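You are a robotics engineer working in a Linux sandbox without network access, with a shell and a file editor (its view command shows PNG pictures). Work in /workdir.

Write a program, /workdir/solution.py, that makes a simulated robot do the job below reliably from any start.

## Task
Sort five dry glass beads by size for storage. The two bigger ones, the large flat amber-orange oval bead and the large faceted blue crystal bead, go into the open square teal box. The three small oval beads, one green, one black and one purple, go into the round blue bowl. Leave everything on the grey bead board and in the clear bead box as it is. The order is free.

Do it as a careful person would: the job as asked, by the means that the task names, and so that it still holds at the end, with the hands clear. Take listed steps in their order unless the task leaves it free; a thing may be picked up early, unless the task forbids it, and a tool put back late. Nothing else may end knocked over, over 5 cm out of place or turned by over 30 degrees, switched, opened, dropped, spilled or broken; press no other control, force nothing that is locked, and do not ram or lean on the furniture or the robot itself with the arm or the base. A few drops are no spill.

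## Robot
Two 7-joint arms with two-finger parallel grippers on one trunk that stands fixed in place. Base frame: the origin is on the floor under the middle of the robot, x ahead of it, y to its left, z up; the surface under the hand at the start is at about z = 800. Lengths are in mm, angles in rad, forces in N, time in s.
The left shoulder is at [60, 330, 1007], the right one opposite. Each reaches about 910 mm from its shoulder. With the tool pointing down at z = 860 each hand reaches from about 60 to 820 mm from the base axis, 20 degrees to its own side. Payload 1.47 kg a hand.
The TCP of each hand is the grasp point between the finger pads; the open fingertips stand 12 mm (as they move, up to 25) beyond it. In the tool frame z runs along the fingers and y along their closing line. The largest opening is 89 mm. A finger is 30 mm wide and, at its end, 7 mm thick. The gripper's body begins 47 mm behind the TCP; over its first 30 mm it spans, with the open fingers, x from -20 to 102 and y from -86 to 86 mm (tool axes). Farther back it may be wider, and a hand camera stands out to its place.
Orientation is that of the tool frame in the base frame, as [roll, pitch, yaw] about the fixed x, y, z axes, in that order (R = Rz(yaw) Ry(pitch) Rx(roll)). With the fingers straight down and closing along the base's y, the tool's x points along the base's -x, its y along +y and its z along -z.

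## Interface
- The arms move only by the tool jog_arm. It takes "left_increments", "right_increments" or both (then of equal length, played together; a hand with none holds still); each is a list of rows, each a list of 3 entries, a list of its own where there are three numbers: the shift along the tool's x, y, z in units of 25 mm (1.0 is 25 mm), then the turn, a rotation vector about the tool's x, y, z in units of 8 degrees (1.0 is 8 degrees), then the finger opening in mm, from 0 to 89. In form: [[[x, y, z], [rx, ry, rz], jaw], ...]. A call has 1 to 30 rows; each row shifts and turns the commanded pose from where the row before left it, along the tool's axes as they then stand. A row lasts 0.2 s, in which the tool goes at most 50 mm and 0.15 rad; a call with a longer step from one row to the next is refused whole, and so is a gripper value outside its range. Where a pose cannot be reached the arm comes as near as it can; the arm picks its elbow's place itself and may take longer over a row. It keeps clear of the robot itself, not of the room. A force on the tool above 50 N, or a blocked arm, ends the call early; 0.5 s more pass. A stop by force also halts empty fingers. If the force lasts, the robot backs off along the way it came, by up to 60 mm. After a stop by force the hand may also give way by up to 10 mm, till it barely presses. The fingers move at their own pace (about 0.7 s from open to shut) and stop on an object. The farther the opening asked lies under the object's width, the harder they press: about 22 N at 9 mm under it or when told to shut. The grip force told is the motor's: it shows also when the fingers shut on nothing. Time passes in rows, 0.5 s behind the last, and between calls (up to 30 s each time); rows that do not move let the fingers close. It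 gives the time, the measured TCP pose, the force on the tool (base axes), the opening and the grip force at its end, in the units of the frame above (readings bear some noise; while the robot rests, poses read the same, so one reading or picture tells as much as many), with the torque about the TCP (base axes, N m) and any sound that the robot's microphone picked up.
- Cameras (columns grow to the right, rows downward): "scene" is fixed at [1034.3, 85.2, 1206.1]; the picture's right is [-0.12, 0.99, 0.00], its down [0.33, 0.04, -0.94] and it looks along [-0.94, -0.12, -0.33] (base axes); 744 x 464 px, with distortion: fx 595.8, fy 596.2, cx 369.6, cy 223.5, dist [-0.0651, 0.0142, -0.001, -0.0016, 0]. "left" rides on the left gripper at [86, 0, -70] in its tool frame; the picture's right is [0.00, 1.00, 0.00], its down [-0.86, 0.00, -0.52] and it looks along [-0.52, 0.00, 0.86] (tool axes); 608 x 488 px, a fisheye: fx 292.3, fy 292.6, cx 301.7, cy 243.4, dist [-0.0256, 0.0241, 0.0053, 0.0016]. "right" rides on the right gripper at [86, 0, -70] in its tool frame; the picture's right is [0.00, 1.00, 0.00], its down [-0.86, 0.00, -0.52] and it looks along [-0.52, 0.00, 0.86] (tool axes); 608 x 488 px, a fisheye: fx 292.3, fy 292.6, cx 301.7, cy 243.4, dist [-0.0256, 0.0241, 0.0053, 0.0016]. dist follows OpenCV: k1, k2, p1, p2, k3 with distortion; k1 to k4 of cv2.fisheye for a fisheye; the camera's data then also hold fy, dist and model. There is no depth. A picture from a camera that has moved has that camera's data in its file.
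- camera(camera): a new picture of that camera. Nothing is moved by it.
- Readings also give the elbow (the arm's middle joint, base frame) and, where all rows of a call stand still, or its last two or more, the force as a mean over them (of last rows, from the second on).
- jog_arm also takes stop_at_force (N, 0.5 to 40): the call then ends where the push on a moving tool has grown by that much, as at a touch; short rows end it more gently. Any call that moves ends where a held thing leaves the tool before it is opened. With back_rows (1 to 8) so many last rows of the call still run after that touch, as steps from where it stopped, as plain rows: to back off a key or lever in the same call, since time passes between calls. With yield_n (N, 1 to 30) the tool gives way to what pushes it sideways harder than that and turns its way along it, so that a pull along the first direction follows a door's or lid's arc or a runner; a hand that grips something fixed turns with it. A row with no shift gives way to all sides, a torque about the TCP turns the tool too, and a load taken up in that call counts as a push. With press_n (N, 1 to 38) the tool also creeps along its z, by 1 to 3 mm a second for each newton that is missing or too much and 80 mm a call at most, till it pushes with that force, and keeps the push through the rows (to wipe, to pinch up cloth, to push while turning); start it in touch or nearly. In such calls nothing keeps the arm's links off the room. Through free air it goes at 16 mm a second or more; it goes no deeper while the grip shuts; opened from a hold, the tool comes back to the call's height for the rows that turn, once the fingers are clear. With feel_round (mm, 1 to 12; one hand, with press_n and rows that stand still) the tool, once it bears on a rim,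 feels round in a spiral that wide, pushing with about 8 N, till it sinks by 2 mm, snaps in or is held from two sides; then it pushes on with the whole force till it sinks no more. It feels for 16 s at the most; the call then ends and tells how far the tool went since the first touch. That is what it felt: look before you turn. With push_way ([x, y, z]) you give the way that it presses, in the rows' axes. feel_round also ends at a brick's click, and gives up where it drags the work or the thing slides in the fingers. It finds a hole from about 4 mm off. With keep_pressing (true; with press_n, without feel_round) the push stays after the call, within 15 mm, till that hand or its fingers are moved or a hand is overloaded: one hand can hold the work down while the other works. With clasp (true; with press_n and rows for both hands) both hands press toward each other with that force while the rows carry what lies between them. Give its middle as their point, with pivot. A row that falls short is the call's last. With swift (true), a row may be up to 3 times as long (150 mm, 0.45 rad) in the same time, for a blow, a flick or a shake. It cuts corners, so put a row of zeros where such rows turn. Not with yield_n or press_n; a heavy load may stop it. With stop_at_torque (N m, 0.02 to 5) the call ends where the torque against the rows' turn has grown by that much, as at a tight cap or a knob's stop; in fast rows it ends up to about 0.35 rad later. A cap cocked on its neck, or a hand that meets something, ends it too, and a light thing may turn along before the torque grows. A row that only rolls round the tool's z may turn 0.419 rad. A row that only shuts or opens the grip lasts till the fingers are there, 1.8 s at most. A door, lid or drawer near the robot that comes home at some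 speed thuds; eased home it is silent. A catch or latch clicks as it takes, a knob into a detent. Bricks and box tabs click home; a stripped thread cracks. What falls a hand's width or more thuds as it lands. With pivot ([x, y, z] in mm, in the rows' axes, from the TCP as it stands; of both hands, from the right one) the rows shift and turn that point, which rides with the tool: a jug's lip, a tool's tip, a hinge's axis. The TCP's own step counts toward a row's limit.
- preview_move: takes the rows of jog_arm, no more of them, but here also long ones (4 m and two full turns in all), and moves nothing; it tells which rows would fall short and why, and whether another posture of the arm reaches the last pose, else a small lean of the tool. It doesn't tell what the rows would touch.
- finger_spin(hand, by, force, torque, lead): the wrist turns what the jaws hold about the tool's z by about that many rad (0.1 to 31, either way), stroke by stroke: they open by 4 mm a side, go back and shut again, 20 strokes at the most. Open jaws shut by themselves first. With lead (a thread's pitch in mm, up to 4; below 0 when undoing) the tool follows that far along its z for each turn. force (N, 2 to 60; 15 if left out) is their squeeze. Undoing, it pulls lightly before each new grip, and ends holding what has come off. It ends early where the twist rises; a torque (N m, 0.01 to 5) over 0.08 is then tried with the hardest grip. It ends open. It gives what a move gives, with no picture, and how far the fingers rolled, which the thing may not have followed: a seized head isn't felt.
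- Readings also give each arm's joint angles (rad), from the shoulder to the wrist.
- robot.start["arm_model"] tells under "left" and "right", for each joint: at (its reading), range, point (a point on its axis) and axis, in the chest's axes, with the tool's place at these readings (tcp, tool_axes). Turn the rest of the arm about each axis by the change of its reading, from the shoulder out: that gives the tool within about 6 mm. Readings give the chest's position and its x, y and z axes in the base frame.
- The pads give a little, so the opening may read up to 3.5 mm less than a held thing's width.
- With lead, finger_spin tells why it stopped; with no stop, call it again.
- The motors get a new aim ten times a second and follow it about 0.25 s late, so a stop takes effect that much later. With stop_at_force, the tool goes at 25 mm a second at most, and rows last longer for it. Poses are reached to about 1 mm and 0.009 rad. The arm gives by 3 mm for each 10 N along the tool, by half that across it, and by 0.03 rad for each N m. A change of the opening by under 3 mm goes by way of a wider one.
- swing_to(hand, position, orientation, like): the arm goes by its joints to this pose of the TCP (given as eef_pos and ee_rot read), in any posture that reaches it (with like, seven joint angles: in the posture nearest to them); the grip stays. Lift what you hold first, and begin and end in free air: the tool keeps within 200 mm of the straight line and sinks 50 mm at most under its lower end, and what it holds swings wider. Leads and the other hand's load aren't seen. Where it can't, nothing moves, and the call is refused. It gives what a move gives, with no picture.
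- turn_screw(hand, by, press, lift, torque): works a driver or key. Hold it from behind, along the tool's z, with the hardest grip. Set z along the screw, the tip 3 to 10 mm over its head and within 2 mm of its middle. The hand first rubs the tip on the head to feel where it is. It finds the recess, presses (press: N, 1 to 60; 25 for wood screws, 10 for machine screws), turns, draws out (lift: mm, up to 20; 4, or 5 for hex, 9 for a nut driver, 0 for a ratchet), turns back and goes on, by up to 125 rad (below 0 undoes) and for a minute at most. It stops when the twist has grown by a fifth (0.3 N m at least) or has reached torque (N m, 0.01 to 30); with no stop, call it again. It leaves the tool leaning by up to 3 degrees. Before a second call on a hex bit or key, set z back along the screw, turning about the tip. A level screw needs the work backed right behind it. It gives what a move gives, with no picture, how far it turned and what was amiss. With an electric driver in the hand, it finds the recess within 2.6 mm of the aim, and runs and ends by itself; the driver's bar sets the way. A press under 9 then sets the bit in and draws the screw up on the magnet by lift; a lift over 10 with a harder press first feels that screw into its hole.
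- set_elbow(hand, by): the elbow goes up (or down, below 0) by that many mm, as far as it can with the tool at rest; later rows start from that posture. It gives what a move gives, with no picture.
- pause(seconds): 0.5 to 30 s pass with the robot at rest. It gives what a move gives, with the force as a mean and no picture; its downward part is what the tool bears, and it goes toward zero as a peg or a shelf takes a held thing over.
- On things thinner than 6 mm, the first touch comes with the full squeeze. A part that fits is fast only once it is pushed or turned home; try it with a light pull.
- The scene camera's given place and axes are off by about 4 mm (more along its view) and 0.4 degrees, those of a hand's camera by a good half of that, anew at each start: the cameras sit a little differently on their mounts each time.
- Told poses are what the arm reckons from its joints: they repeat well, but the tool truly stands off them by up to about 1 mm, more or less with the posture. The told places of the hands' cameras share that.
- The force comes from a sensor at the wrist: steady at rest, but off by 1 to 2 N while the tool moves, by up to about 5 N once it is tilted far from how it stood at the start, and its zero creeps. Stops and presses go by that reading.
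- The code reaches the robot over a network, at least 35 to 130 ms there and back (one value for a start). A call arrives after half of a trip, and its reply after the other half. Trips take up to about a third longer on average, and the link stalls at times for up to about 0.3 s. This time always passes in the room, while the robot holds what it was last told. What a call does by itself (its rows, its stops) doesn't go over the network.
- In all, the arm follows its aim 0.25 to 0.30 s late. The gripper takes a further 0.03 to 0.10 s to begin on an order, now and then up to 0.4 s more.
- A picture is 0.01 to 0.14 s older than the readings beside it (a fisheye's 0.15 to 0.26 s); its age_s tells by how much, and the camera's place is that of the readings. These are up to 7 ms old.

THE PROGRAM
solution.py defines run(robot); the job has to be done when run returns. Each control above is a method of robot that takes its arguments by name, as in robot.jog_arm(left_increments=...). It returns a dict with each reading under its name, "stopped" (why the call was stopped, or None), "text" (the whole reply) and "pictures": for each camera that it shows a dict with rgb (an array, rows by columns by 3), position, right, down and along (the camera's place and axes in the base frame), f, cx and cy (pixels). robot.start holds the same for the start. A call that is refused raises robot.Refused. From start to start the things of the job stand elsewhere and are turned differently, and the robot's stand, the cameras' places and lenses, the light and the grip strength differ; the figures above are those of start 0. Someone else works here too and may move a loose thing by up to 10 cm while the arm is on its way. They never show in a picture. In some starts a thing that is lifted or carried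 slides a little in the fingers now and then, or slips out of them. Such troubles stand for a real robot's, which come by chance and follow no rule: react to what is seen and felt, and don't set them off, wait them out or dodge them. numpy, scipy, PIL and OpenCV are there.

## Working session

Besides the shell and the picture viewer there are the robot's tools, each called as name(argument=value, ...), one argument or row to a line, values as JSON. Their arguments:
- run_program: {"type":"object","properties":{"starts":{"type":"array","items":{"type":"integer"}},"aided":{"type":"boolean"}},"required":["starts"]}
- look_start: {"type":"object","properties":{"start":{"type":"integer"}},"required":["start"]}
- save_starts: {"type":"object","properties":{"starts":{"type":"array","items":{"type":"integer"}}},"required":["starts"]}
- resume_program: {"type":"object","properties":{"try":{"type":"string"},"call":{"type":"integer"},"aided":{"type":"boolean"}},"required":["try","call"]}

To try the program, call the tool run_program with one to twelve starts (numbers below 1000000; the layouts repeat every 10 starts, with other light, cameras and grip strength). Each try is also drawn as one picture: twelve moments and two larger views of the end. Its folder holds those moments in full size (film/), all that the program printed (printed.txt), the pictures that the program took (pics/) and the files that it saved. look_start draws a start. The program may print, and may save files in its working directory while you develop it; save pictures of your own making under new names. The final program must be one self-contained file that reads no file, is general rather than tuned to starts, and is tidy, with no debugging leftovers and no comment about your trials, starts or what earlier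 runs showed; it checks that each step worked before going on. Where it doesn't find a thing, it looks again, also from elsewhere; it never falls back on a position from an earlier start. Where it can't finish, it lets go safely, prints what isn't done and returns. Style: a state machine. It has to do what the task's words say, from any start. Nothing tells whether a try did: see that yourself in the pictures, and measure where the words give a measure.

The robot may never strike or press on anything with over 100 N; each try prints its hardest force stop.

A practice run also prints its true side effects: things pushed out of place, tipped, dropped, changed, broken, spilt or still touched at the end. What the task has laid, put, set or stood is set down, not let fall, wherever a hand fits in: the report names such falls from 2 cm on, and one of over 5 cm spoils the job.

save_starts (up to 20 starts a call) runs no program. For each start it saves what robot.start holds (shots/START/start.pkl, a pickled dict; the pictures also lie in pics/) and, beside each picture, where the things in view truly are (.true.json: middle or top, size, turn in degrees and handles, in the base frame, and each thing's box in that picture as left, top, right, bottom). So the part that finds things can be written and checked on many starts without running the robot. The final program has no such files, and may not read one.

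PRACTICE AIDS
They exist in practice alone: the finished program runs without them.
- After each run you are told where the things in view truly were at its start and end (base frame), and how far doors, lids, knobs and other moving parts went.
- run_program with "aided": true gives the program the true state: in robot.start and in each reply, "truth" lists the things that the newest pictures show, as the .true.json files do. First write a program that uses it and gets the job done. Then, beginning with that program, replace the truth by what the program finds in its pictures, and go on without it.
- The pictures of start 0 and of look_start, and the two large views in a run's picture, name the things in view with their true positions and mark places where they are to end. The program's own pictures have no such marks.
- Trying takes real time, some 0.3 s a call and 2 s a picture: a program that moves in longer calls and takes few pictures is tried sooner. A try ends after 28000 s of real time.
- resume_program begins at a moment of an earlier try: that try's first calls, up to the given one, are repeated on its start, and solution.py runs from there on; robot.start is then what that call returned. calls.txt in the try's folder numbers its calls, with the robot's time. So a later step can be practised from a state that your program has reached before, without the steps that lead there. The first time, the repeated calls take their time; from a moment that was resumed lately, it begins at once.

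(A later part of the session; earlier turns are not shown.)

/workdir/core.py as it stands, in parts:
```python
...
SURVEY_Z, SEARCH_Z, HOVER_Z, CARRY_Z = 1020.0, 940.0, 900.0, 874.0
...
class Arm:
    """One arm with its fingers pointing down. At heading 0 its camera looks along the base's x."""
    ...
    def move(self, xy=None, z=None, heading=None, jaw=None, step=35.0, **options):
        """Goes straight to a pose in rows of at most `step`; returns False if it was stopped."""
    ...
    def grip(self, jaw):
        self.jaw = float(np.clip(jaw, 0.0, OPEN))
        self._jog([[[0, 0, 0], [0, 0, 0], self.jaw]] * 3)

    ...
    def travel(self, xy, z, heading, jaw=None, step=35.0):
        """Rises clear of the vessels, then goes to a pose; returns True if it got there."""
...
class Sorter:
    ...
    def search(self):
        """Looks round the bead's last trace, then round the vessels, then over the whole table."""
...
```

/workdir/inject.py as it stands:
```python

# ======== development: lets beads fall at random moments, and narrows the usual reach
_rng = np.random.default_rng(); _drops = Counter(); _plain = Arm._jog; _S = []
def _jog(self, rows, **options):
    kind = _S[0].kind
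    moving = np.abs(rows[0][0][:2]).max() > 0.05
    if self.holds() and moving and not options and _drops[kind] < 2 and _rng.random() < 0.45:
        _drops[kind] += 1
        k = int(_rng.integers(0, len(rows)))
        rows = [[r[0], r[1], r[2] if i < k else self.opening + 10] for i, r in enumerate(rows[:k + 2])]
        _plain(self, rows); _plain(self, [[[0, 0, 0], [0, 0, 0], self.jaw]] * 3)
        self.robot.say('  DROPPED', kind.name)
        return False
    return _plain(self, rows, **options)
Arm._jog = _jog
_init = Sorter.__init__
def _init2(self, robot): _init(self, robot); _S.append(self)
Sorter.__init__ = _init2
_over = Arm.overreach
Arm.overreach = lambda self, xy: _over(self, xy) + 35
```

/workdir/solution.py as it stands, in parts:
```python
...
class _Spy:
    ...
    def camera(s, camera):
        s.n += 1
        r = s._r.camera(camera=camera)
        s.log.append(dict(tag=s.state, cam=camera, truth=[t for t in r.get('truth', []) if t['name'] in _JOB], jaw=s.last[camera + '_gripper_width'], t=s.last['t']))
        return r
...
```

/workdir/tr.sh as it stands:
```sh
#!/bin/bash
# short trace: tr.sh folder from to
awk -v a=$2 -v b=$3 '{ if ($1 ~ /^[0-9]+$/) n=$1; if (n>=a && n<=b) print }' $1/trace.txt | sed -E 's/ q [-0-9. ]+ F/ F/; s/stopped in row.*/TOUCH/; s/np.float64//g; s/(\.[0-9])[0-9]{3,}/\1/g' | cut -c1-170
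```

View /workdir/view/m1.png

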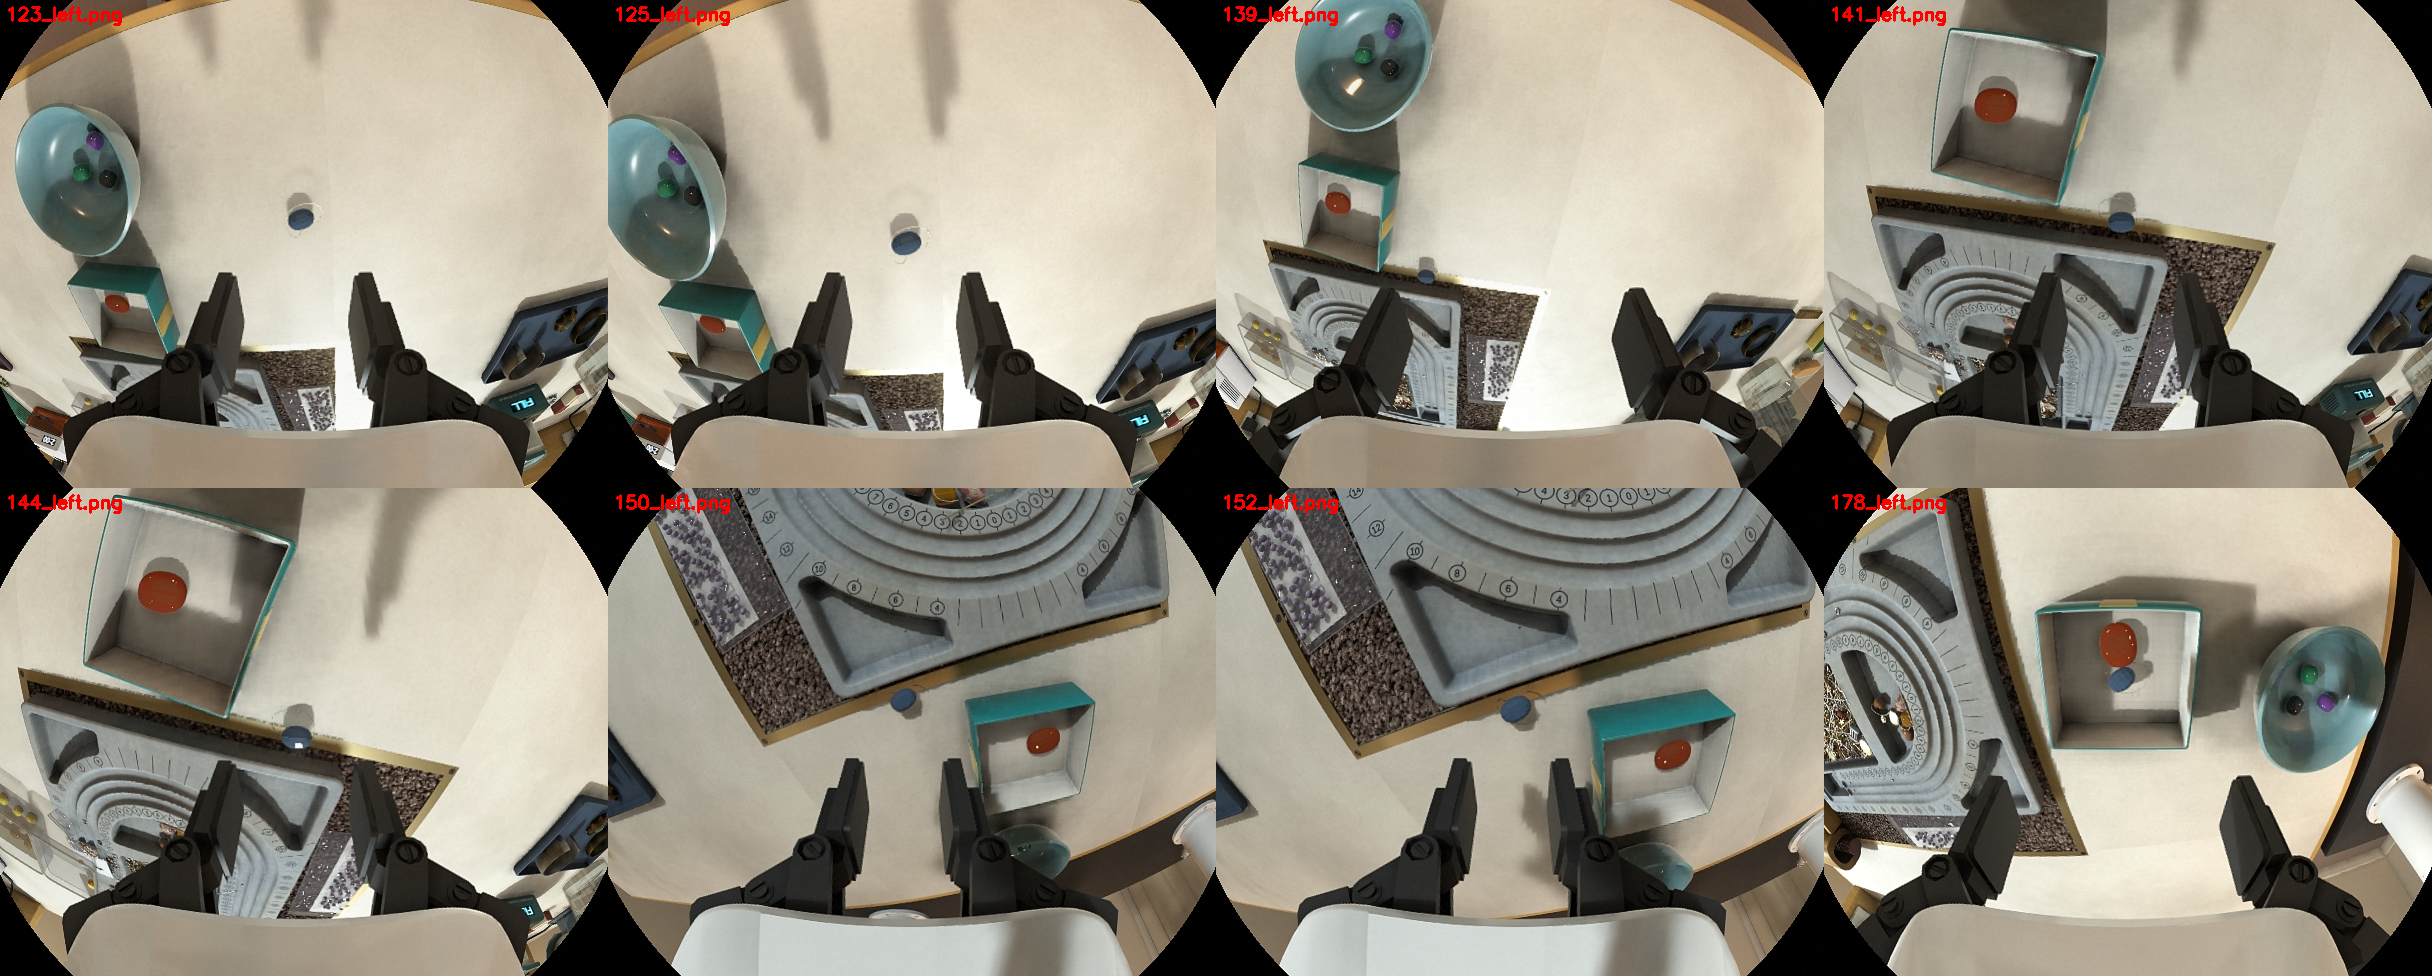

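```bash
cd /workdir && cat core.py devtail.py > solution.py; cat > crys.py <<'E'
import sys,re,glob
for f in sorted(sum((glob.glob(p) for p in sys.argv[1:]),[])):
    L=open(f+'/trace.txt').read().split('\n'); st=''; out=[]
    for l in L:
        if l.startswith('STATE'): 
            st=l.split()[1:3]
            if st[1]=='crystal' and st[0] in('grasp','carry','line_up','set_down','search'): out.append('|'+st[0][:2])
        elif st and st[1]=='crystal' and st[0] in('grasp','carry','line_up') and ' w ' in l:
            m=re.search(r' w ([\d.]+) g ([\d.]+)',l)
            if float(m[2])>1 or st[0]!='grasp': out.append(m[1]+'/'+m[2])
    print(f[5:],' '.join(out))
E
python3 crys.py 'runs/013*'
```

```text
013_start30 |gr 21.8/5.5 21.8/5.5 |ca 21.8/6.2 21.8/5.3 |li 21.8/6.7 21.8/5.7 |se
013_start31 |gr 20.7/5.2 20.7/7.1 20.7/7.6 |ca 20.7/7.6 20.7/7.7 |li 20.7/7.6 20.7/8.3 |se
013_start32 |gr 18.3/3.9 18.3/12.2 18.3/12.2 |ca 18.3/12.3 18.3/13.2 |li 18.3/12.2 18.3/12.1 |se
013_start33 |gr 18.4/9.0 18.4/8.9 |ca 18.4/8.6 18.4/9.1 |li 18.4/9.3 18.4/9.5 |se
013_start34 |gr 20.4/6.5 19.6/5.4 |ca 19.6/5.2 19.6/4.6 |li 19.6/5.1 19.6/5.8 |se
013_start35 |gr 20.3/5.9 20.3/7.4 20.3/7.5 |ca 20.0/5.6 20.0/6.1 |li 20.0/5.7 20.0/6.1 |se
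013_start36 |gr 20.0/4.0 20.0/9.9 20.0/10.0 |ca 20.0/9.9 20.0/9.5 |li 20.0/9.6 20.0/9.6 |se
013_start37 |gr 21.6/2.7 21.6/9.3 21.6/9.5 |ca 21.6/8.9 21.6/8.6 |li 21.6/9.3 21.6/8.7 |se
013_start38 |gr 20.5/5.6 20.5/6.8 20.5/7.0 |ca 20.5/6.8 20.5/6.9 |li 20.5/7.0 20.5/7.1 |se
013_start39 |gr 20.0/7.1 20.0/7.6 |ca 20.0/7.7 20.0/7.3 |li 20.0/7.4 20.0/7.8 |se
```

run_program(
  starts=[100],
  aided=true,
)

```text
start 100: the program ran to its end; ended at 236 s after 141 calls; force stops 0; side effects: none; picture: runs/015_start100/film.png
truly, at the start (base frame, mm): faceted crystal bead middle [406.0, 224.0, 807.0], turned -72.0 degrees; gift box middle [476.0, 62.0, 816.0], turned 172.0 degrees; flat oval glass bead middle [358.0, 185.0, 804.0], turned -109.0 degrees; oval bead middle [506.0, -104.0, 805.0], turned 80.0 degrees; bead bowl middle [352.0, 85.0, 821.0], turned 114.0 degrees; oval bead middle [307.0, -120.0, 805.0], turned -124.0 degrees; oval bead middle [394.0, -232.0, 805.0], turned -117.0 degrees; flower glass bead middle [644.0, 54.0, 808.0], turned 18.0 degrees; bronze coin bead middle [664.0, 65.0, 806.0], turned -115.0 degrees; long packet of beads middle [703.0, 211.0, 803.0], turned -87.0 degrees; oval clasp middle [716.0, 83.0, 813.0], turned -85.0 degrees; crystal slider bead middle [722.0, 67.0, 814.0], turned -136.0 degrees; bead board middle [720.0, 50.0, 808.0], turned -90.0 degrees; tangle of findings middle [730.0, 71.0, 807.0], turned -90.0 degrees; tangle of findings middle [730.0, 26.0, 807.0], turned -90.0 degrees; silver cuff middle [622.0, 485.0, 816.0], turned -180.0 degrees
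truly, at the end (base frame, mm): faceted crystal bead middle [479.0, 78.0, 810.0], turned 18.0 degrees; gift box middle [476.0, 62.0, 816.0], turned 172.0 degrees; flat oval glass bead middle [474.0, 48.0, 808.0], turned -92.0 degrees; oval bead middle [356.0, 84.0, 813.0], turned -99.0 degrees; bead bowl middle [354.0, 87.0, 821.0], turned 110.0 degrees; oval bead middle [345.0, 77.0, 812.0], turned -127.0 degrees; oval bead middle [365.0, 104.0, 814.0], turned 176.0 degrees; resin pendant middle [575.0, -397.0, 808.0], turned -90.0 degrees; pewter blank middle [575.0, -455.0, 806.0], turned -90.0 degrees; resin pendant middle [625.0, -397.0, 808.0], turned -90.0 degrees; packet of blue beads middle [600.0, -525.0, 807.0], turned -90.0 degrees; finishing tray middle [600.0, -510.0, 806.0], turned -90.0 degrees; pewter blank middle [625.0, -455.0, 806.0], turned -90.0 degrees; packet of pink beads middle [600.0, -600.0, 807.0], turned -90.0 degrees; freshly tied bangle middle [730.0, -530.0, 804.0], turned 180.0 degrees; long packet of beads middle [703.0, 211.0, 803.0], turned -87.0 degrees
truly, parts that move: bead box lid turns from 0 (shut) to 180 (open) degrees: 180 at the start, 180 to 180 on the way, 180 at the end
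Done: the three small beads are in the bowl and the two big ones in the box.
```

```bash
cd /workdir && python3 crys.py 'runs/015*' 'runs/007*' 'runs/005*'; grep SEQ runs/015_start100/trace.txt; ./tr.sh runs/015_start100 100 141 | head -70
```

```text
SEQ survey choose aim:bl OK aim:gr grasp choose aim:gr OK aim:pu OK aim:am OK aim:cr OK verify finish
  100 l t=167.8 [418.8, 135.1, 874.4] yaw -1.864 w 21.3 g 27.5 F 0.3  
  101 l t=169.2 [479.0, 84.1, 873.8] yaw -1.709 w 21.3 g 28.0 F 0.1  
STATE line_up amber left 
  102 LOOK l bowl(356,87) s1.19 e1.7; box(476,63) s1.73 e1.5
  103 l t=172.1 [474.1, 48.5, 874.1] yaw -1.709 w 21.3 g 27.9 F 0.1  
  104 LOOK l bowl(356,88) s1.19 e2.2; box(476,65) s1.73 e2.9
  105 l t=174.2 [473.9, 48.8, 874.1] yaw -1.709 w 21.3 g 27.8 F 0.1  
STATE set_down amber left Spot(xy=array([474.1,  49.0]), heading=(1.4), opening=27.3, height=(5.0))
  106 l t=176.4 [474.1, 49.0, 843.6] yaw -1.709 w 21.3 g 28.4 F 0.2  
  107 l t=178.8 [474.3, 48.8, 830.6] yaw -1.709 w 21.3 g 28.0 F 0.1  
  108 l t=180.2 [474.3, 48.8, 830.6] yaw -1.709 w 27.6 g 0.0 F 0.2  
  109 l t=182.0 [474.1, 49.5, 882.2] yaw -1.709 w 27.6 g 0.2 F 0.1  
STATE check amber left 
  110 l t=183.5 [479.8, 90.3, 899.9] yaw -1.709 w 88.3 g 0.0 F 0.2  
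  111 LOOK l amber@box(474,49) s1.00 e1.0; black@bowl(343,77) s1.00 e2.0; bowl(355,86) s1.19 e1.2; box(476,63) s1.73 e0.9; green@bowl(355,85) s1.00 e1.5; purple@bowl(361,
STATE choose amber left 
STATE aim crystal left 
  112 l t=189.0 [409.7, 218.5, 900.3] yaw 3.054 w 48.5 g 0.1 F -0.1  
  113 LOOK l amber@box(474,49) s1.00 e0.9; black@bowl(347,74) s1.00 e3.3; bowl(355,88) s1.19 e1.7; box(477,63) s1.73 e1.3; crystal@table(410,221) s1.00 e4.8; green@bowl(3
  114 l t=191.8 [410.4, 221.1, 874.2] yaw 3.056 w 48.5 g 0.1 F 0.0  
  115 LOOK l black@bowl(347,77) s1.00 e2.1; bowl(355,90) s1.19 e2.7; box(476,66) s1.73 e3.6; crystal@table(409,222) s1.00 e3.7; green@bowl(357,83) s1.00 e1.5; purple@bowl
STATE grasp crystal left Spot(xy=array([408.9, 221.7]), heading=(-0.0), opening=48, height=0.0)
  116 l t=194.6 [409.2, 221.9, 874.4] yaw 3.056 w 48.5 g 0.0 F 0.1  
  117 l t=197.4 [408.6, 221.9, 832.3] yaw 3.056 w 48.5 g 0.0 F 0.2  
  118 l t=199.5 [409.0, 221.6, 823.4] yaw 3.056 w 48.5 g 0.1 F 0.3 TOUCH
  119 l t=200.3 [409.0, 221.8, 826.4] yaw 3.056 w 48.5 g 0.0 F 0.2  
  120 l t=201.7 [409.0, 221.8, 826.4] yaw 3.056 w 28.3 g 0.1 F 0.0  
  121 l t=202.9 [409.0, 221.8, 826.5] yaw 3.056 w 24.3 g 0.0 F 0.0  
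  122 l t=204.1 [409.0, 221.8, 826.4] yaw 3.056 w 21.7 g 2.3 F 0.1  
  123 l t=205.5 [409.0, 221.8, 826.4] yaw 3.056 w 21.7 g 12.4 F 0.0  
  124 l t=207.1 [408.5, 222.1, 874.0] yaw 3.056 w 21.7 g 11.9 F -0.2  
STATE carry crystal left 
  125 l t=209.1 [443.7, 153.2, 873.6] yaw -2.464 w 21.7 g 11.8 F 0.1  
  126 l t=211.3 [478.0, 85.6, 873.8] yaw -1.693 w 21.7 g 12.4 F -0.2  
STATE line_up crystal left 
  127 LOOK l bowl(355,87) s1.19 e1.3; box(476,64) s1.73 e1.7
  128 l t=213.7 [478.6, 79.0, 874.1] yaw -1.712 w 21.7 g 11.8 F 0.1  
  129 LOOK l bowl(355,88) s1.19 e1.3; box(477,64) s1.73 e2.2
  130 l t=216.0 [478.8, 80.6, 874.1] yaw -1.71 w 21.7 g 12.2 F -0.2  
STATE set_down crystal left Spot(xy=array([479.3,  79.7]), heading=(1.4), opening=27.7, height=(5.0))
  131 l t=218.2 [479.0, 80.2, 844.3] yaw -1.711 w 21.7 g 12.0 F 0.2  
  132 l t=220.8 [479.0, 79.7, 830.7] yaw -1.711 w 21.7 g 12.2 F 0.2  
  133 l t=222.2 [479.0, 79.7, 830.7] yaw -1.71 w 27.6 g 0.1 F 0.0  
  134 l t=224.0 [478.9, 79.7, 881.3] yaw -1.711 w 27.6 g 0.1 F 0.2  
STATE check crystal left 
  135 l t=225.3 [480.8, 89.8, 899.8] yaw -1.712 w 88.7 g 0.1 F -0.1  
  136 LOOK l amber@box(475,49) s1.00 e1.6; black@bowl(343,78) s1.00 e2.3; bowl(355,87) s1.19 e1.0; box(476,63) s1.73 e1.4; crystal@box(482,83) s1.00 e5.7; green@bowl(355,
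STATE choose crystal left 
STATE verify crystal left 
  137 l t=228.1 [479.6, 89.3, 900.1] yaw -1.712 w 88.7 g 0.1 F -0.1  
  138 LOOK l amber@box(474,50) s1.00 e1.6; black@bowl(343,79) s1.00 e2.9; bowl(355,88) s1.19 e1.5; box(476,63) s1.73 e1.0; crystal@box(481,83) s1.00 e5.6; green@bowl(355,
  139 l t=231.6 [358.4, 113.9, 900.8] yaw -1.711 w 88.7 g 0.1 F -0.1  
  140 LOOK l amber@box(474,50) s1.00 e1.6; black@bowl(346,80) s1.00 e3.0; bowl(355,88) s1.19 e1.3; box(476,63) s1.73 e1.2; crystal@box(481,83) s0.98 e5.2; green@bowl(357,
STATE finish None left 
  141 l t=235.7 [379.2, 400.4, 1020.5] yaw -2.641 w 88.7 g 0.0 F 0.1  
mounts [ 1.54  2.99  0.28 -0.09  0.22  0.24 -1.55  0.52 -1.58 -0.13  0.12 -0.21]
SEQ survey choose aim:bl OK aim:gr grasp choose aim:gr OK aim:pu OK aim:am OK aim:cr OK verify finishTraceback (most recent call last):
  File "/workdir/crys.py", line 10, in <module>
    if float(m[2])>1 or st[0]!='grasp': out.append(m[1]+'/'+m[2])
             ~^^^
TypeError: 'NoneType' object is not subscriptable
```

```bash
cd /workdir && cat core.py > solution.py && cat >> solution.py <<'E'

def run(robot):
    a=Arm(robot,'left'); s=robot.start
    def say(t): print(t,a.reply['t'],a.reply['left_eef_pos'],a.reply['left_ee_rot'],a.opening,a.reply['left_gripper_force'])
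    say('start'); robot.camera(camera='left')
    a.jaw=a.opening-2.8
    a.move(z=CARRY_Z,step=10.); say('up'); robot.camera(camera='left')
    a.travel(a.xy+(35,-65),CARRY_Z,a.heading+.7,step=20.); say('mid'); robot.camera(camera='left')
E
sed -n 96,116p runs/014_start100/calls.txt
```

```text
96 159.4 s jog_arm
97 160.4 s jog_arm
98 160.5 s camera
99 165.4 s jog_arm
100 165.4 s camera
101 167.6 s jog_arm
102 167.7 s camera
103 169.7 s jog_arm
104 172.4 s jog_arm
105 174.6 s jog_arm
106 175.4 s jog_arm
107 176.8 s jog_arm
108 178.0 s jog_arm
109 179.2 s jog_arm
110 180.3 s jog_arm
111 181.9 s jog_arm
112 183.4 s jog_arm
113 184.6 s jog_arm
114 184.6 s camera
115 187.9 s jog_arm
116 187.9 s camera
```

resume_program(
  try="014_start100",
  call=110,
)

```text
start 100: the program ran to its end; ended at 183 s after 5 calls; force stops 0; side effects: none; picture: runs/016_start100/film.png
truly, at the start (base frame, mm): faceted crystal bead middle [406.0, 224.0, 807.0], turned -72.0 degrees; gift box middle [476.0, 62.0, 816.0], turned 172.0 degrees; flat oval glass bead middle [358.0, 185.0, 804.0], turned -109.0 degrees; oval bead middle [506.0, -104.0, 805.0], turned 80.0 degrees; bead bowl middle [352.0, 85.0, 821.0], turned 114.0 degrees; oval bead middle [307.0, -120.0, 805.0], turned -124.0 degrees; oval bead middle [394.0, -232.0, 805.0], turned -117.0 degrees; flower glass bead middle [644.0, 54.0, 808.0], turned 18.0 degrees; bronze coin bead middle [664.0, 65.0, 806.0], turned -115.0 degrees; long packet of beads middle [703.0, 211.0, 803.0], turned -87.0 degrees; oval clasp middle [716.0, 83.0, 813.0], turned -85.0 degrees; crystal slider bead middle [722.0, 67.0, 814.0], turned -136.0 degrees; bead board middle [720.0, 50.0, 808.0], turned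 -90.0 degrees; tangle of findings middle [730.0, 71.0, 807.0], turned -90.0 degrees; tangle of findings middle [730.0, 26.0, 807.0], turned -90.0 degrees; silver cuff middle [622.0, 485.0, 816.0], turned -180.0 degrees
truly, at the end (base frame, mm): faceted crystal bead middle [482.0, 177.0, 807.0], turned 46.0 degrees; gift box middle [476.0, 62.0, 816.0], turned 172.0 degrees; flat oval glass bead middle [474.0, 48.0, 808.0], turned -92.0 degrees; oval bead middle [351.0, 76.0, 812.0], turned 83.0 degrees; bead bowl middle [353.0, 86.0, 821.0], turned 115.0 degrees; oval bead middle [361.0, 98.0, 812.0], turned -122.0 degrees; oval bead middle [334.0, 98.0, 813.0], turned 153.0 degrees; foil glass bead middle [647.0, 68.0, 809.0], turned -98.0 degrees; head pin middle [638.0, 50.0, 812.0], turned 105.0 degrees; heart bead middle [656.0, 81.0, 806.0], turned -82.0 degrees; flower glass bead middle [644.0, 54.0, 808.0], turned 18.0 degrees; bronze coin bead middle [664.0, 65.0, 806.0], turned -115.0 degrees; long packet of beads middle [703.0, 211.0, 803.0], turned -87.0 degrees; resin pendant middle [575.0, -397.0, 808.0], turned -90.0 degrees; spiral bead middle [676.0, 63.0, 806.0], turned -90.0 degrees; pewter blank middle [575.0, -455.0, 806.0], turned -90.0 degrees
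truly, parts that move: bead box lid turns from 0 (shut) to 180 (open) degrees: 180 at the start, 180 to 180 on the way, 180 at the end
start 180.3 [409.2, 221.3, 826.6] [-3.137, -0.002, 3.056] 21.7 9.8
up 182.0 [409.4, 222.2, 874.1] [-3.137, -0.002, 3.056] 21.7 10.3
mid 183.4 [426.0, 192.1, 874.4] [3.136, 0.0, -2.916] 18.1 0.2
```

```bash
cd /workdir && ls runs/016_start100/pics; python3 - <<'E'
import glob,cv2,numpy as np
fs=sorted(glob.glob('runs/016_start100/pics/*left.png'))[-3:]
cv2.imwrite('view/m1.png',np.hstack([cv2.resize(cv2.imread(f)[200:400,200:400],None,fx=2.5,fy=2.5,interpolation=cv2.INTER_CUBIC) for f in fs]))
E
cat runs/016_start100/calls.txt | tail -7
```

```text
137_left.json
137_left.png
139_left.json
139_left.png
141_left.json
141_left.png
109 179.2 s jog_arm
110 180.3 s jog_arm
111 180.4 s camera
112 182.0 s jog_arm
113 182.0 s camera
114 183.4 s jog_arm
115 183.5 s camera
```

View /workdir/view/m1.png

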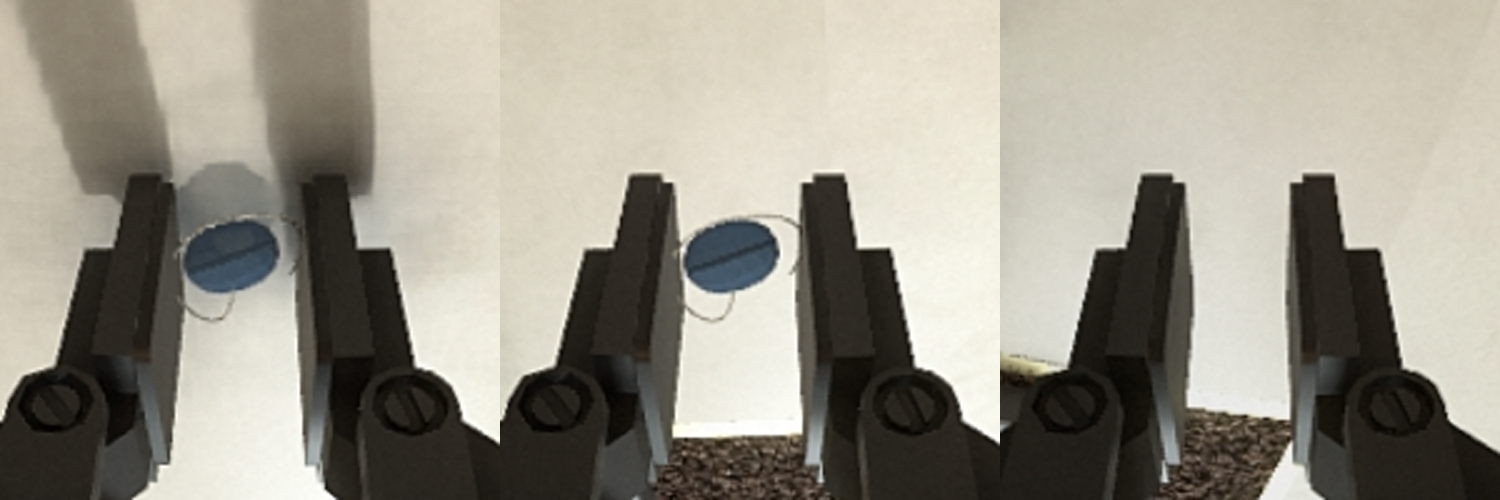

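```bash
cd /workdir && cat core.py > solution.py && cat >> solution.py <<'E'

def run(robot):
    a=Arm(robot,'left'); s=robot.start
    def say(t): print(t,a.reply['t'],a.reply['left_eef_pos'],a.reply['left_ee_rot'],a.opening,a.reply['left_gripper_force'],a.reply['stopped'])
    say('start'); a.grip(0); say('shut')
    a.move(z=CARRY_Z,step=10.); say('up')
    a.travel(a.xy+(35,-65),CARRY_Z,a.heading+.7,step=20.); say('mid')
    a.travel(a.xy+(35,-65),CARRY_Z,a.heading+.7,step=20.); say('end')
    print(a.reply['text'][-400:])
E
```

```text
(no output)
```

resume_program(
  try="014_start100",
  call=110,
)

```text
start 100: the program ran to its end; ended at 187 s after 4 calls; force stops 0; side effects: blue crystal is still touched; picture: runs/017_start100/film.png
truly, at the start (base frame, mm): faceted crystal bead middle [406.0, 224.0, 807.0], turned -72.0 degrees; gift box middle [476.0, 62.0, 816.0], turned 172.0 degrees; flat oval glass bead middle [358.0, 185.0, 804.0], turned -109.0 degrees; oval bead middle [506.0, -104.0, 805.0], turned 80.0 degrees; bead bowl middle [352.0, 85.0, 821.0], turned 114.0 degrees; oval bead middle [307.0, -120.0, 805.0], turned -124.0 degrees; oval bead middle [394.0, -232.0, 805.0], turned -117.0 degrees; flower glass bead middle [644.0, 54.0, 808.0], turned 18.0 degrees; bronze coin bead middle [664.0, 65.0, 806.0], turned -115.0 degrees; long packet of beads middle [703.0, 211.0, 803.0], turned -87.0 degrees; oval clasp middle [716.0, 83.0, 813.0], turned -85.0 degrees; crystal slider bead middle [722.0, 67.0, 814.0], turned -136.0 degrees; bead board middle [720.0, 50.0, 808.0], turned -90.0 degrees; tangle of findings middle [730.0, 71.0, 807.0], turned -90.0 degrees; tangle of findings middle [730.0, 26.0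, 807.0], turned -90.0 degrees; silver cuff middle [622.0, 485.0, 816.0], turned -180.0 degrees
truly, at the end (base frame, mm): faceted crystal bead middle [480.0, 89.0, 853.0], turned 11.0 degrees; gift box middle [476.0, 62.0, 816.0], turned 172.0 degrees; flat oval glass bead middle [474.0, 48.0, 808.0], turned -92.0 degrees; oval bead middle [351.0, 76.0, 812.0], turned 83.0 degrees; bead bowl middle [353.0, 86.0, 821.0], turned 115.0 degrees; oval bead middle [334.0, 98.0, 813.0], turned 153.0 degrees; head pin middle [638.0, 50.0, 812.0], turned 105.0 degrees; flower glass bead middle [644.0, 54.0, 808.0], turned 18.0 degrees; foil glass bead middle [647.0, 68.0, 809.0], turned -98.0 degrees; heart bead middle [656.0, 81.0, 806.0], turned -82.0 degrees; bronze coin bead middle [664.0, 65.0, 806.0], turned -115.0 degrees; small heart bead middle [667.0, 51.0, 809.0], turned -20.0 degrees; spiral bead middle [676.0, 63.0, 806.0], turned -90.0 degrees; oval clasp middle [716.0, 83.0, 813.0], turned -85.0 degrees; bead board middle [720.0, 50.0, 808.0], turned -90.0 degrees; crystal slider bead middle [722.0, 67.0, 814.0], turned -136.0 degrees
start 180.3 [409.2, 221.3, 826.6] [-3.137, -0.002, 3.056] 21.7 9.8 None
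shut 181.7 [409.2, 221.3, 826.6] [-3.137, -0.002, 3.056] 21.7 27.4 None
up 183.3 [409.1, 222.1, 874.1] [-3.137, -0.002, 3.056] 21.7 26.6 None
mid 185.1 [444.1, 156.1, 873.7] [3.14, 0.003, -2.536] 21.7 26.5 None
end 186.9 [479.8, 91.5, 873.5] [3.14, -0.002, -1.835] 21.7 26.5 None
.641]
right_ft_force: [0.1, 0.2, -0.3]
right_ft_torque: [-0.06, 0.02, 0.0]
right_gripper_width: 88.7
right_gripper_force: 0.0
right_joint angles: [0.66, -0.689, -0.663, 2.344, -0.414, 1.391, -2.443]
right_elbow: [-42.0, -450.0, 1259.0]
left joints allow a turn about the tool's z of: [1.745, -4.363]
chest position: [-0.1, -0.1, 1007.0]
chest axes: [[1.0, 0.0, 0.0], [0.0, 1.0, 0.0], [0.0, 0.0, 1.0]]
```

```bash
cd /workdir && sed -i "s/say('start'); a.grip(0); say('shut')/say('start'); a.grip(a.opening-2.8); say('shut')/; /a.reply\['text'\]/d" solution.py && tail -8 solution.py
```

```text
def run(robot):
    a=Arm(robot,'left'); s=robot.start
    def say(t): print(t,a.reply['t'],a.reply['left_eef_pos'],a.reply['left_ee_rot'],a.opening,a.reply['left_gripper_force'],a.reply['stopped'])
    say('start'); a.grip(a.opening-2.8); say('shut')
    a.move(z=CARRY_Z,step=10.); say('up')
    a.travel(a.xy+(35,-65),CARRY_Z,a.heading+.7,step=20.); say('mid')
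    a.travel(a.xy+(35,-65),CARRY_Z,a.heading+.7,step=20.); say('end')
```

resume_program(
  try="014_start100",
  call=110,
)

```text
start 100: the program ran to its end; ended at 187 s after 4 calls; force stops 0; side effects: blue crystal is still touched; picture: runs/018_start100/film.png
truly, at the start (base frame, mm): faceted crystal bead middle [406.0, 224.0, 807.0], turned -72.0 degrees; gift box middle [476.0, 62.0, 816.0], turned 172.0 degrees; flat oval glass bead middle [358.0, 185.0, 804.0], turned -109.0 degrees; oval bead middle [506.0, -104.0, 805.0], turned 80.0 degrees; bead bowl middle [352.0, 85.0, 821.0], turned 114.0 degrees; oval bead middle [307.0, -120.0, 805.0], turned -124.0 degrees; oval bead middle [394.0, -232.0, 805.0], turned -117.0 degrees; flower glass bead middle [644.0, 54.0, 808.0], turned 18.0 degrees; bronze coin bead middle [664.0, 65.0, 806.0], turned -115.0 degrees; long packet of beads middle [703.0, 211.0, 803.0], turned -87.0 degrees; oval clasp middle [716.0, 83.0, 813.0], turned -85.0 degrees; crystal slider bead middle [722.0, 67.0, 814.0], turned -136.0 degrees; bead board middle [720.0, 50.0, 808.0], turned -90.0 degrees; tangle of findings middle [730.0, 71.0, 807.0], turned -90.0 degrees; tangle of findings middle [730.0, 26.0, 807.0], turned -90.0 degrees; silver cuff middle [622.0, 485.0, 816.0], turned -180.0 degrees
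truly, at the end (base frame, mm): faceted crystal bead middle [479.0, 89.0, 854.0], turned 11.0 degrees; gift box middle [476.0, 62.0, 816.0], turned 172.0 degrees; flat oval glass bead middle [474.0, 48.0, 808.0], turned -92.0 degrees; oval bead middle [351.0, 76.0, 812.0], turned 83.0 degrees; bead bowl middle [353.0, 86.0, 821.0], turned 115.0 degrees; oval bead middle [334.0, 98.0, 813.0], turned 153.0 degrees; head pin middle [638.0, 50.0, 812.0], turned 105.0 degrees; flower glass bead middle [644.0, 54.0, 808.0], turned 18.0 degrees; foil glass bead middle [647.0, 68.0, 809.0], turned -98.0 degrees; heart bead middle [656.0, 81.0, 806.0], turned -82.0 degrees; bronze coin bead middle [664.0, 65.0, 806.0], turned -115.0 degrees; small heart bead middle [667.0, 51.0, 809.0], turned -20.0 degrees; spiral bead middle [676.0, 63.0, 806.0], turned -90.0 degrees; oval clasp middle [716.0, 83.0, 813.0], turned -85.0 degrees; bead board middle [720.0, 50.0, 808.0], turned -90.0 degrees; crystal slider bead middle [722.0, 67.0, 814.0], turned -136.0 degrees
start 180.3 [409.2, 221.3, 826.6] [-3.137, -0.002, 3.056] 21.7 9.8 None
shut 181.5 [409.2, 221.3, 826.6] [-3.137, -0.002, 3.056] 21.7 10.7 None
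up 183.1 [409.1, 222.0, 874.2] [-3.137, -0.002, 3.056] 21.7 9.9 None
mid 184.9 [444.9, 156.8, 873.5] [3.14, 0.001, -2.532] 21.7 9.8 None
end 186.7 [479.5, 91.7, 874.5] [-3.14, 0.0, -1.836] 21.7 9.8 None
```

```bash
cd /workdir && cat core.py devtail.py inject.py > solution.py && python3 -c "import solution"
```

```text
(no output)
```

run_program(
  starts=[45,47,49,40,43],
  aided=true,
)

```text
start 45: the program ran to its end; ended at 390 s after 228 calls; force stops 0; side effects: none; picture: runs/019_start45/film.png
truly, at the start (base frame, mm): faceted crystal bead middle [630.0, 275.0, 807.0], turned 41.0 degrees; gift box middle [426.0, 92.0, 816.0], turned 39.0 degrees; flat oval glass bead middle [564.0, 290.0, 804.0], turned -71.0 degrees; oval bead middle [580.0, -150.0, 805.0], turned -90.0 degrees; bead bowl middle [584.0, -46.0, 821.0], turned 12.0 degrees; oval bead middle [506.0, -166.0, 805.0], turned 78.0 degrees; oval bead middle [627.0, -297.0, 805.0], turned 36.0 degrees; head pin middle [738.0, 50.0, 812.0], turned 105.0 degrees; resin pendant middle [675.0, -397.0, 808.0], turned -90.0 degrees; foil glass bead middle [748.0, 68.0, 809.0], turned -98.0 degrees; flower glass bead middle [744.0, 54.0, 808.0], turned 18.0 degrees; heart bead middle [756.0, 81.0, 806.0], turned -82.0 degrees
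truly, at the end (base frame, mm): faceted crystal bead middle [413.0, 101.0, 809.0], turned 86.0 degrees; gift box middle [426.0, 92.0, 816.0], turned 39.0 degrees; flat oval glass bead middle [435.0, 80.0, 808.0], turned -48.0 degrees; oval bead middle [590.0, -59.0, 812.0], turned -59.0 degrees; bead bowl middle [585.0, -47.0, 821.0], turned 12.0 degrees; oval bead middle [577.0, -42.0, 812.0], turned 108.0 degrees; oval bead middle [596.0, -39.0, 812.0], turned -45.0 degrees; resin pendant middle [675.0, -397.0, 808.0], turned -90.0 degrees; pewter blank middle [675.0, -455.0, 806.0], turned -90.0 degrees; flower brooch middle [672.0, 545.0, 810.0], turned -90.0 degrees; packet of blue beads middle [700.0, -525.0, 807.0], turned -90.0 degrees; finishing tray middle [700.0, -510.0, 806.0], turned -90.0 degrees; resin pendant middle [725.0, -397.0, 808.0], turned -90.0 degrees; silver cuff middle [722.0, 485.0, 816.0], turned 180.0 degrees; pewter blank middle [725.0, -455.0, 806.0], turned -90.0 degrees; repair tray middle [700.0, 550.0, 807.0], turned -90.0 degrees
Done: the three small beads are in the bowl and the two big ones in the box.

start 47: the program ran to its end; ended at 343 s after 206 calls; force stops 0; side effects: none; picture: runs/019_start47/film.png
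truly, at the start (base frame, mm): faceted crystal bead middle [505.0, 297.0, 807.0], turned -76.0 degrees; gift box middle [509.0, 14.0, 816.0], turned 152.0 degrees; flat oval glass bead middle [424.0, 330.0, 804.0], turned 35.0 degrees; oval bead middle [555.0, -141.0, 805.0], turned 103.0 degrees; bead bowl middle [367.0, -39.0, 821.0], turned -128.0 degrees; oval bead middle [383.0, -170.0, 805.0], turned -64.0 degrees; oval bead middle [529.0, -239.0, 805.0], turned -70.0 degrees; packet of two rings middle [736.0, -61.0, 817.0], turned -138.0 degrees; resin pendant middle [625.0, -397.0, 808.0], turned -90.0 degrees; head pin middle [688.0, 50.0, 812.0], turned 105.0 degrees; foil glass bead middle [698.0, 68.0, 809.0], turned -98.0 degrees; flower glass bead middle [694.0, 54.0, 808.0], turned 18.0 degrees; barrel bead middle [772.0, -156.0, 807.0], turned -55.0 degrees; barrel bead middle [773.0, -133.0, 807.0], turned -90.0 degrees; resin pendant middle [675.0, -397.0, 808.0], turned -90.0 degrees; small bag of spacers middle [769.0, -45.0, 818.0], turned 180.0 degrees
truly, at the end (base frame, mm): faceted crystal bead middle [502.0, 2.0, 810.0], turned -162.0 degrees; gift box middle [509.0, 14.0, 816.0], turned 152.0 degrees; flat oval glass bead middle [518.0, 35.0, 808.0], turned 51.0 degrees; oval bead middle [356.0, -32.0, 812.0], turned -104.0 degrees; bead bowl middle [367.0, -39.0, 821.0], turned -128.0 degrees; oval bead middle [385.0, -34.0, 812.0], turned -132.0 degrees; oval bead middle [367.0, -48.0, 813.0], turned -171.0 degrees; resin pendant middle [625.0, -397.0, 808.0], turned -90.0 degrees; pewter blank middle [625.0, -455.0, 806.0], turned -90.0 degrees; packet of blue beads middle [650.0, -525.0, 807.0], turned -90.0 degrees; resin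 pendant middle [675.0, -397.0, 808.0], turned -90.0 degrees; finishing tray middle [650.0, -510.0, 806.0], turned -90.0 degrees; pewter blank middle [675.0, -455.0, 806.0], turned -90.0 degrees; repair tray middle [650.0, 550.0, 807.0], turned -90.0 degrees; packet of pink beads middle [650.0, -600.0, 807.0], turned -90.0 degrees
Done: the three small beads are in the bowl and the two big ones in the box.

start 49: the program ran to its end; ended at 260 s after 153 calls; force stops 0; side effects: none; picture: runs/019_start49/film.png
truly, at the start (base frame, mm): faceted crystal bead middle [612.0, 274.0, 807.0], turned -179.0 degrees; gift box middle [480.0, 124.0, 816.0], turned -164.0 degrees; flat oval glass bead middle [512.0, 227.0, 804.0], turned 48.0 degrees; oval bead middle [571.0, -104.0, 805.0], turned 90.0 degrees; bead bowl middle [504.0, -9.0, 821.0], turned 172.0 degrees; oval bead middle [393.0, -144.0, 805.0], turned -16.0 degrees; oval bead middle [534.0, -244.0, 805.0], turned 137.0 degrees; plain brass bar middle [645.0, 730.0, 803.0], turned -90.0 degrees; flower brooch middle [672.0, 545.0, 810.0], turned -90.0 degrees
truly, at the end (base frame, mm): faceted crystal bead middle [505.0, 133.0, 812.0], turned 168.0 degrees; gift box middle [480.0, 124.0, 816.0], turned -164.0 degrees; flat oval glass bead middle [462.0, 120.0, 808.0], turned 15.0 degrees; oval bead middle [505.0, -4.0, 812.0], turned -88.0 degrees; bead bowl middle [505.0, -10.0, 821.0], turned 174.0 degrees; oval bead middle [519.0, 5.0, 812.0], turned -34.0 degrees; oval bead middle [510.0, -22.0, 813.0], turned -69.0 degrees; resin pendant middle [675.0, -397.0, 808.0], turned -90.0 degrees; pewter blank middle [675.0, -455.0, 806.0], turned -90.0 degrees; flower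 brooch middle [672.0, 545.0, 810.0], turned -90.0 degrees; packet of blue beads middle [700.0, -525.0, 807.0], turned -90.0 degrees; finishing tray middle [700.0, -510.0, 806.0], turned -90.0 degrees; resin pendant middle [725.0, -397.0, 808.0], turned -90.0 degrees; silver cuff middle [722.0, 485.0, 816.0], turned 180.0 degrees; pewter blank middle [725.0, -455.0, 806.0], turned -90.0 degrees; repair tray middle [700.0, 550.0, 807.0], turned -90.0 degrees
Done: the three small beads are in the bowl and the two big ones in the box.

start 40: the program ran to its end; ended at 977 s after 424 calls; force stops 0; side effects: none; picture: runs/019_start40/film.png
truly, at the start (base frame, mm): faceted crystal bead middle [406.0, 224.0, 807.0], turned -72.0 degrees; gift box middle [476.0, 62.0, 816.0], turned 172.0 degrees; flat oval glass bead middle [358.0, 185.0, 804.0], turned -109.0 degrees; oval bead middle [506.0, -104.0, 805.0], turned 80.0 degrees; bead bowl middle [352.0, 85.0, 821.0], turned 114.0 degrees; oval bead middle [307.0, -120.0, 805.0], turned -124.0 degrees; oval bead middle [394.0, -232.0, 805.0], turned -117.0 degrees; resin pendant middle [575.0, -397.0, 808.0], turned -90.0 degrees; packet of two rings middle [686.0, -61.0, 817.0], turned -138.0 degrees; split ring middle [673.0, -33.0, 813.0], turned 70.0 degrees; resin pendant middle [625.0, -397.0, 808.0], turned -90.0 degrees; head pin middle [638.0, 50.0, 812.0], turned 105.0 degrees; small bag of spacers middle [719.0, -45.0, 818.0], turned 180.0 degrees; flower glass bead middle [644.0, 54.0, 808.0], turned 18.0 degrees; pewter blank middle [575.0, -455.0, 806.0], turned -90.0 degrees; foil glass bead middle [648.0, 68.0, 809.0], turned -98.0 degrees
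truly, at the end (base frame, mm): faceted crystal bead middle [463.0, 64.0, 810.0], turned 107.0 degrees; gift box middle [476.0, 62.0, 816.0], turned 172.0 degrees; flat oval glass bead middle [490.0, 57.0, 808.0], turned -94.0 degrees; oval bead middle [367.0, 72.0, 812.0], turned 82.0 degrees; bead bowl middle [353.0, 85.0, 821.0], turned 116.0 degrees; oval bead middle [360.0, 48.0, 806.0], turned 58.0 degrees; oval bead middle [332.0, 86.0, 813.0], turned -63.0 degrees; resin pendant middle [575.0, -397.0, 808.0], turned -90.0 degrees; pewter blank middle [575.0, -455.0, 806.0], turned -90.0 degrees; resin pendant middle [625.0, -397.0, 808.0], turned -90.0 degrees; packet of blue beads middle [600.0, -525.0, 807.0], turned -90.0 degrees; finishing tray middle [600.0, -510.0, 806.0], turned -90.0 degrees; pewter blank middle [625.0, -455.0, 806.0], turned -90.0 degrees; repair tray middle [600.0, 550.0, 807.0], turned -90.0 degrees; packet of pink beads middle [600.0, -600.0, 807.0], turned -90.0 degrees; long packet of beads middle [703.0, 211.0, 803.0], turned -87.0 degrees
truly, parts that move: bead box lid turns from 0 (shut) to 180 (open) degrees: 180 at the start, 180 to 180 on the way, 180 at the end; cleaner start key slides from 0 (shut) to 2 (open) mm: -0 at the start, -0 to -0 on the way, -0 at the end; cleaner lid turns from 0 (shut) to 100 (open) degrees: -0 at the start, -0 to -0 on the way, -0 at the end
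Not done: the black bead was not seen in the bowl.
Not done: the green bead was not seen in the bowl.

start 43: the program ran to its end; ended at 270 s after 146 calls; force stops 0; side effects: none; picture: runs/019_start43/film.png
truly, at the start (base frame, mm): faceted crystal bead middle [571.0, 242.0, 807.0], turned -25.0 degrees; gift box middle [403.0, 2.0, 816.0], turned -24.0 degrees; flat oval glass bead middle [405.0, 262.0, 804.0], turned 170.0 degrees; oval bead middle [475.0, -106.0, 805.0], turned -81.0 degrees; bead bowl middle [535.0, 19.0, 821.0], turned -11.0 degrees; oval bead middle [418.0, -127.0, 805.0], turned 34.0 degrees; oval bead middle [470.0, -283.0, 805.0], turned -71.0 degrees
truly, at the end (base frame, mm): faceted crystal bead middle [392.0, 39.0, 814.0], turned 166.0 degrees; gift box middle [403.0, 2.0, 816.0], turned -24.0 degrees; flat oval glass bead middle [397.0, -12.0, 808.0], turned -118.0 degrees; oval bead middle [518.0, 21.0, 812.0], turned 134.0 degrees; bead bowl middle [535.0, 19.0, 821.0], turned -12.0 degrees; oval bead middle [542.0, 23.0, 812.0], turned 63.0 degrees; oval bead middle [556.0, 18.0, 813.0], turned -161.0 degrees; resin pendant middle [625.0, -397.0, 808.0], turned -90.0 degrees; pewter blank middle [625.0, -455.0, 806.0], turned -90.0 degrees; flower brooch middle [622.0, 545.0, 810.0], turned -90.0 degrees; packet of blue beads middle [650.0, -525.0, 807.0], turned -90.0 degrees; resin pendant middle [675.0, -397.0, 808.0], turned -90.0 degrees; finishing tray middle [650.0, -510.0, 806.0], turned -90.0 degrees; pewter blank middle [675.0, -455.0, 806.0], turned -90.0 degrees; silver cuff middle [672.0, 485.0, 816.0], turned 180.0 degrees; repair tray middle [650.0, 550.0, 807.0], turned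 -90.0 degrees
Done: the three small beads are in the bowl and the two big ones in the box.
```

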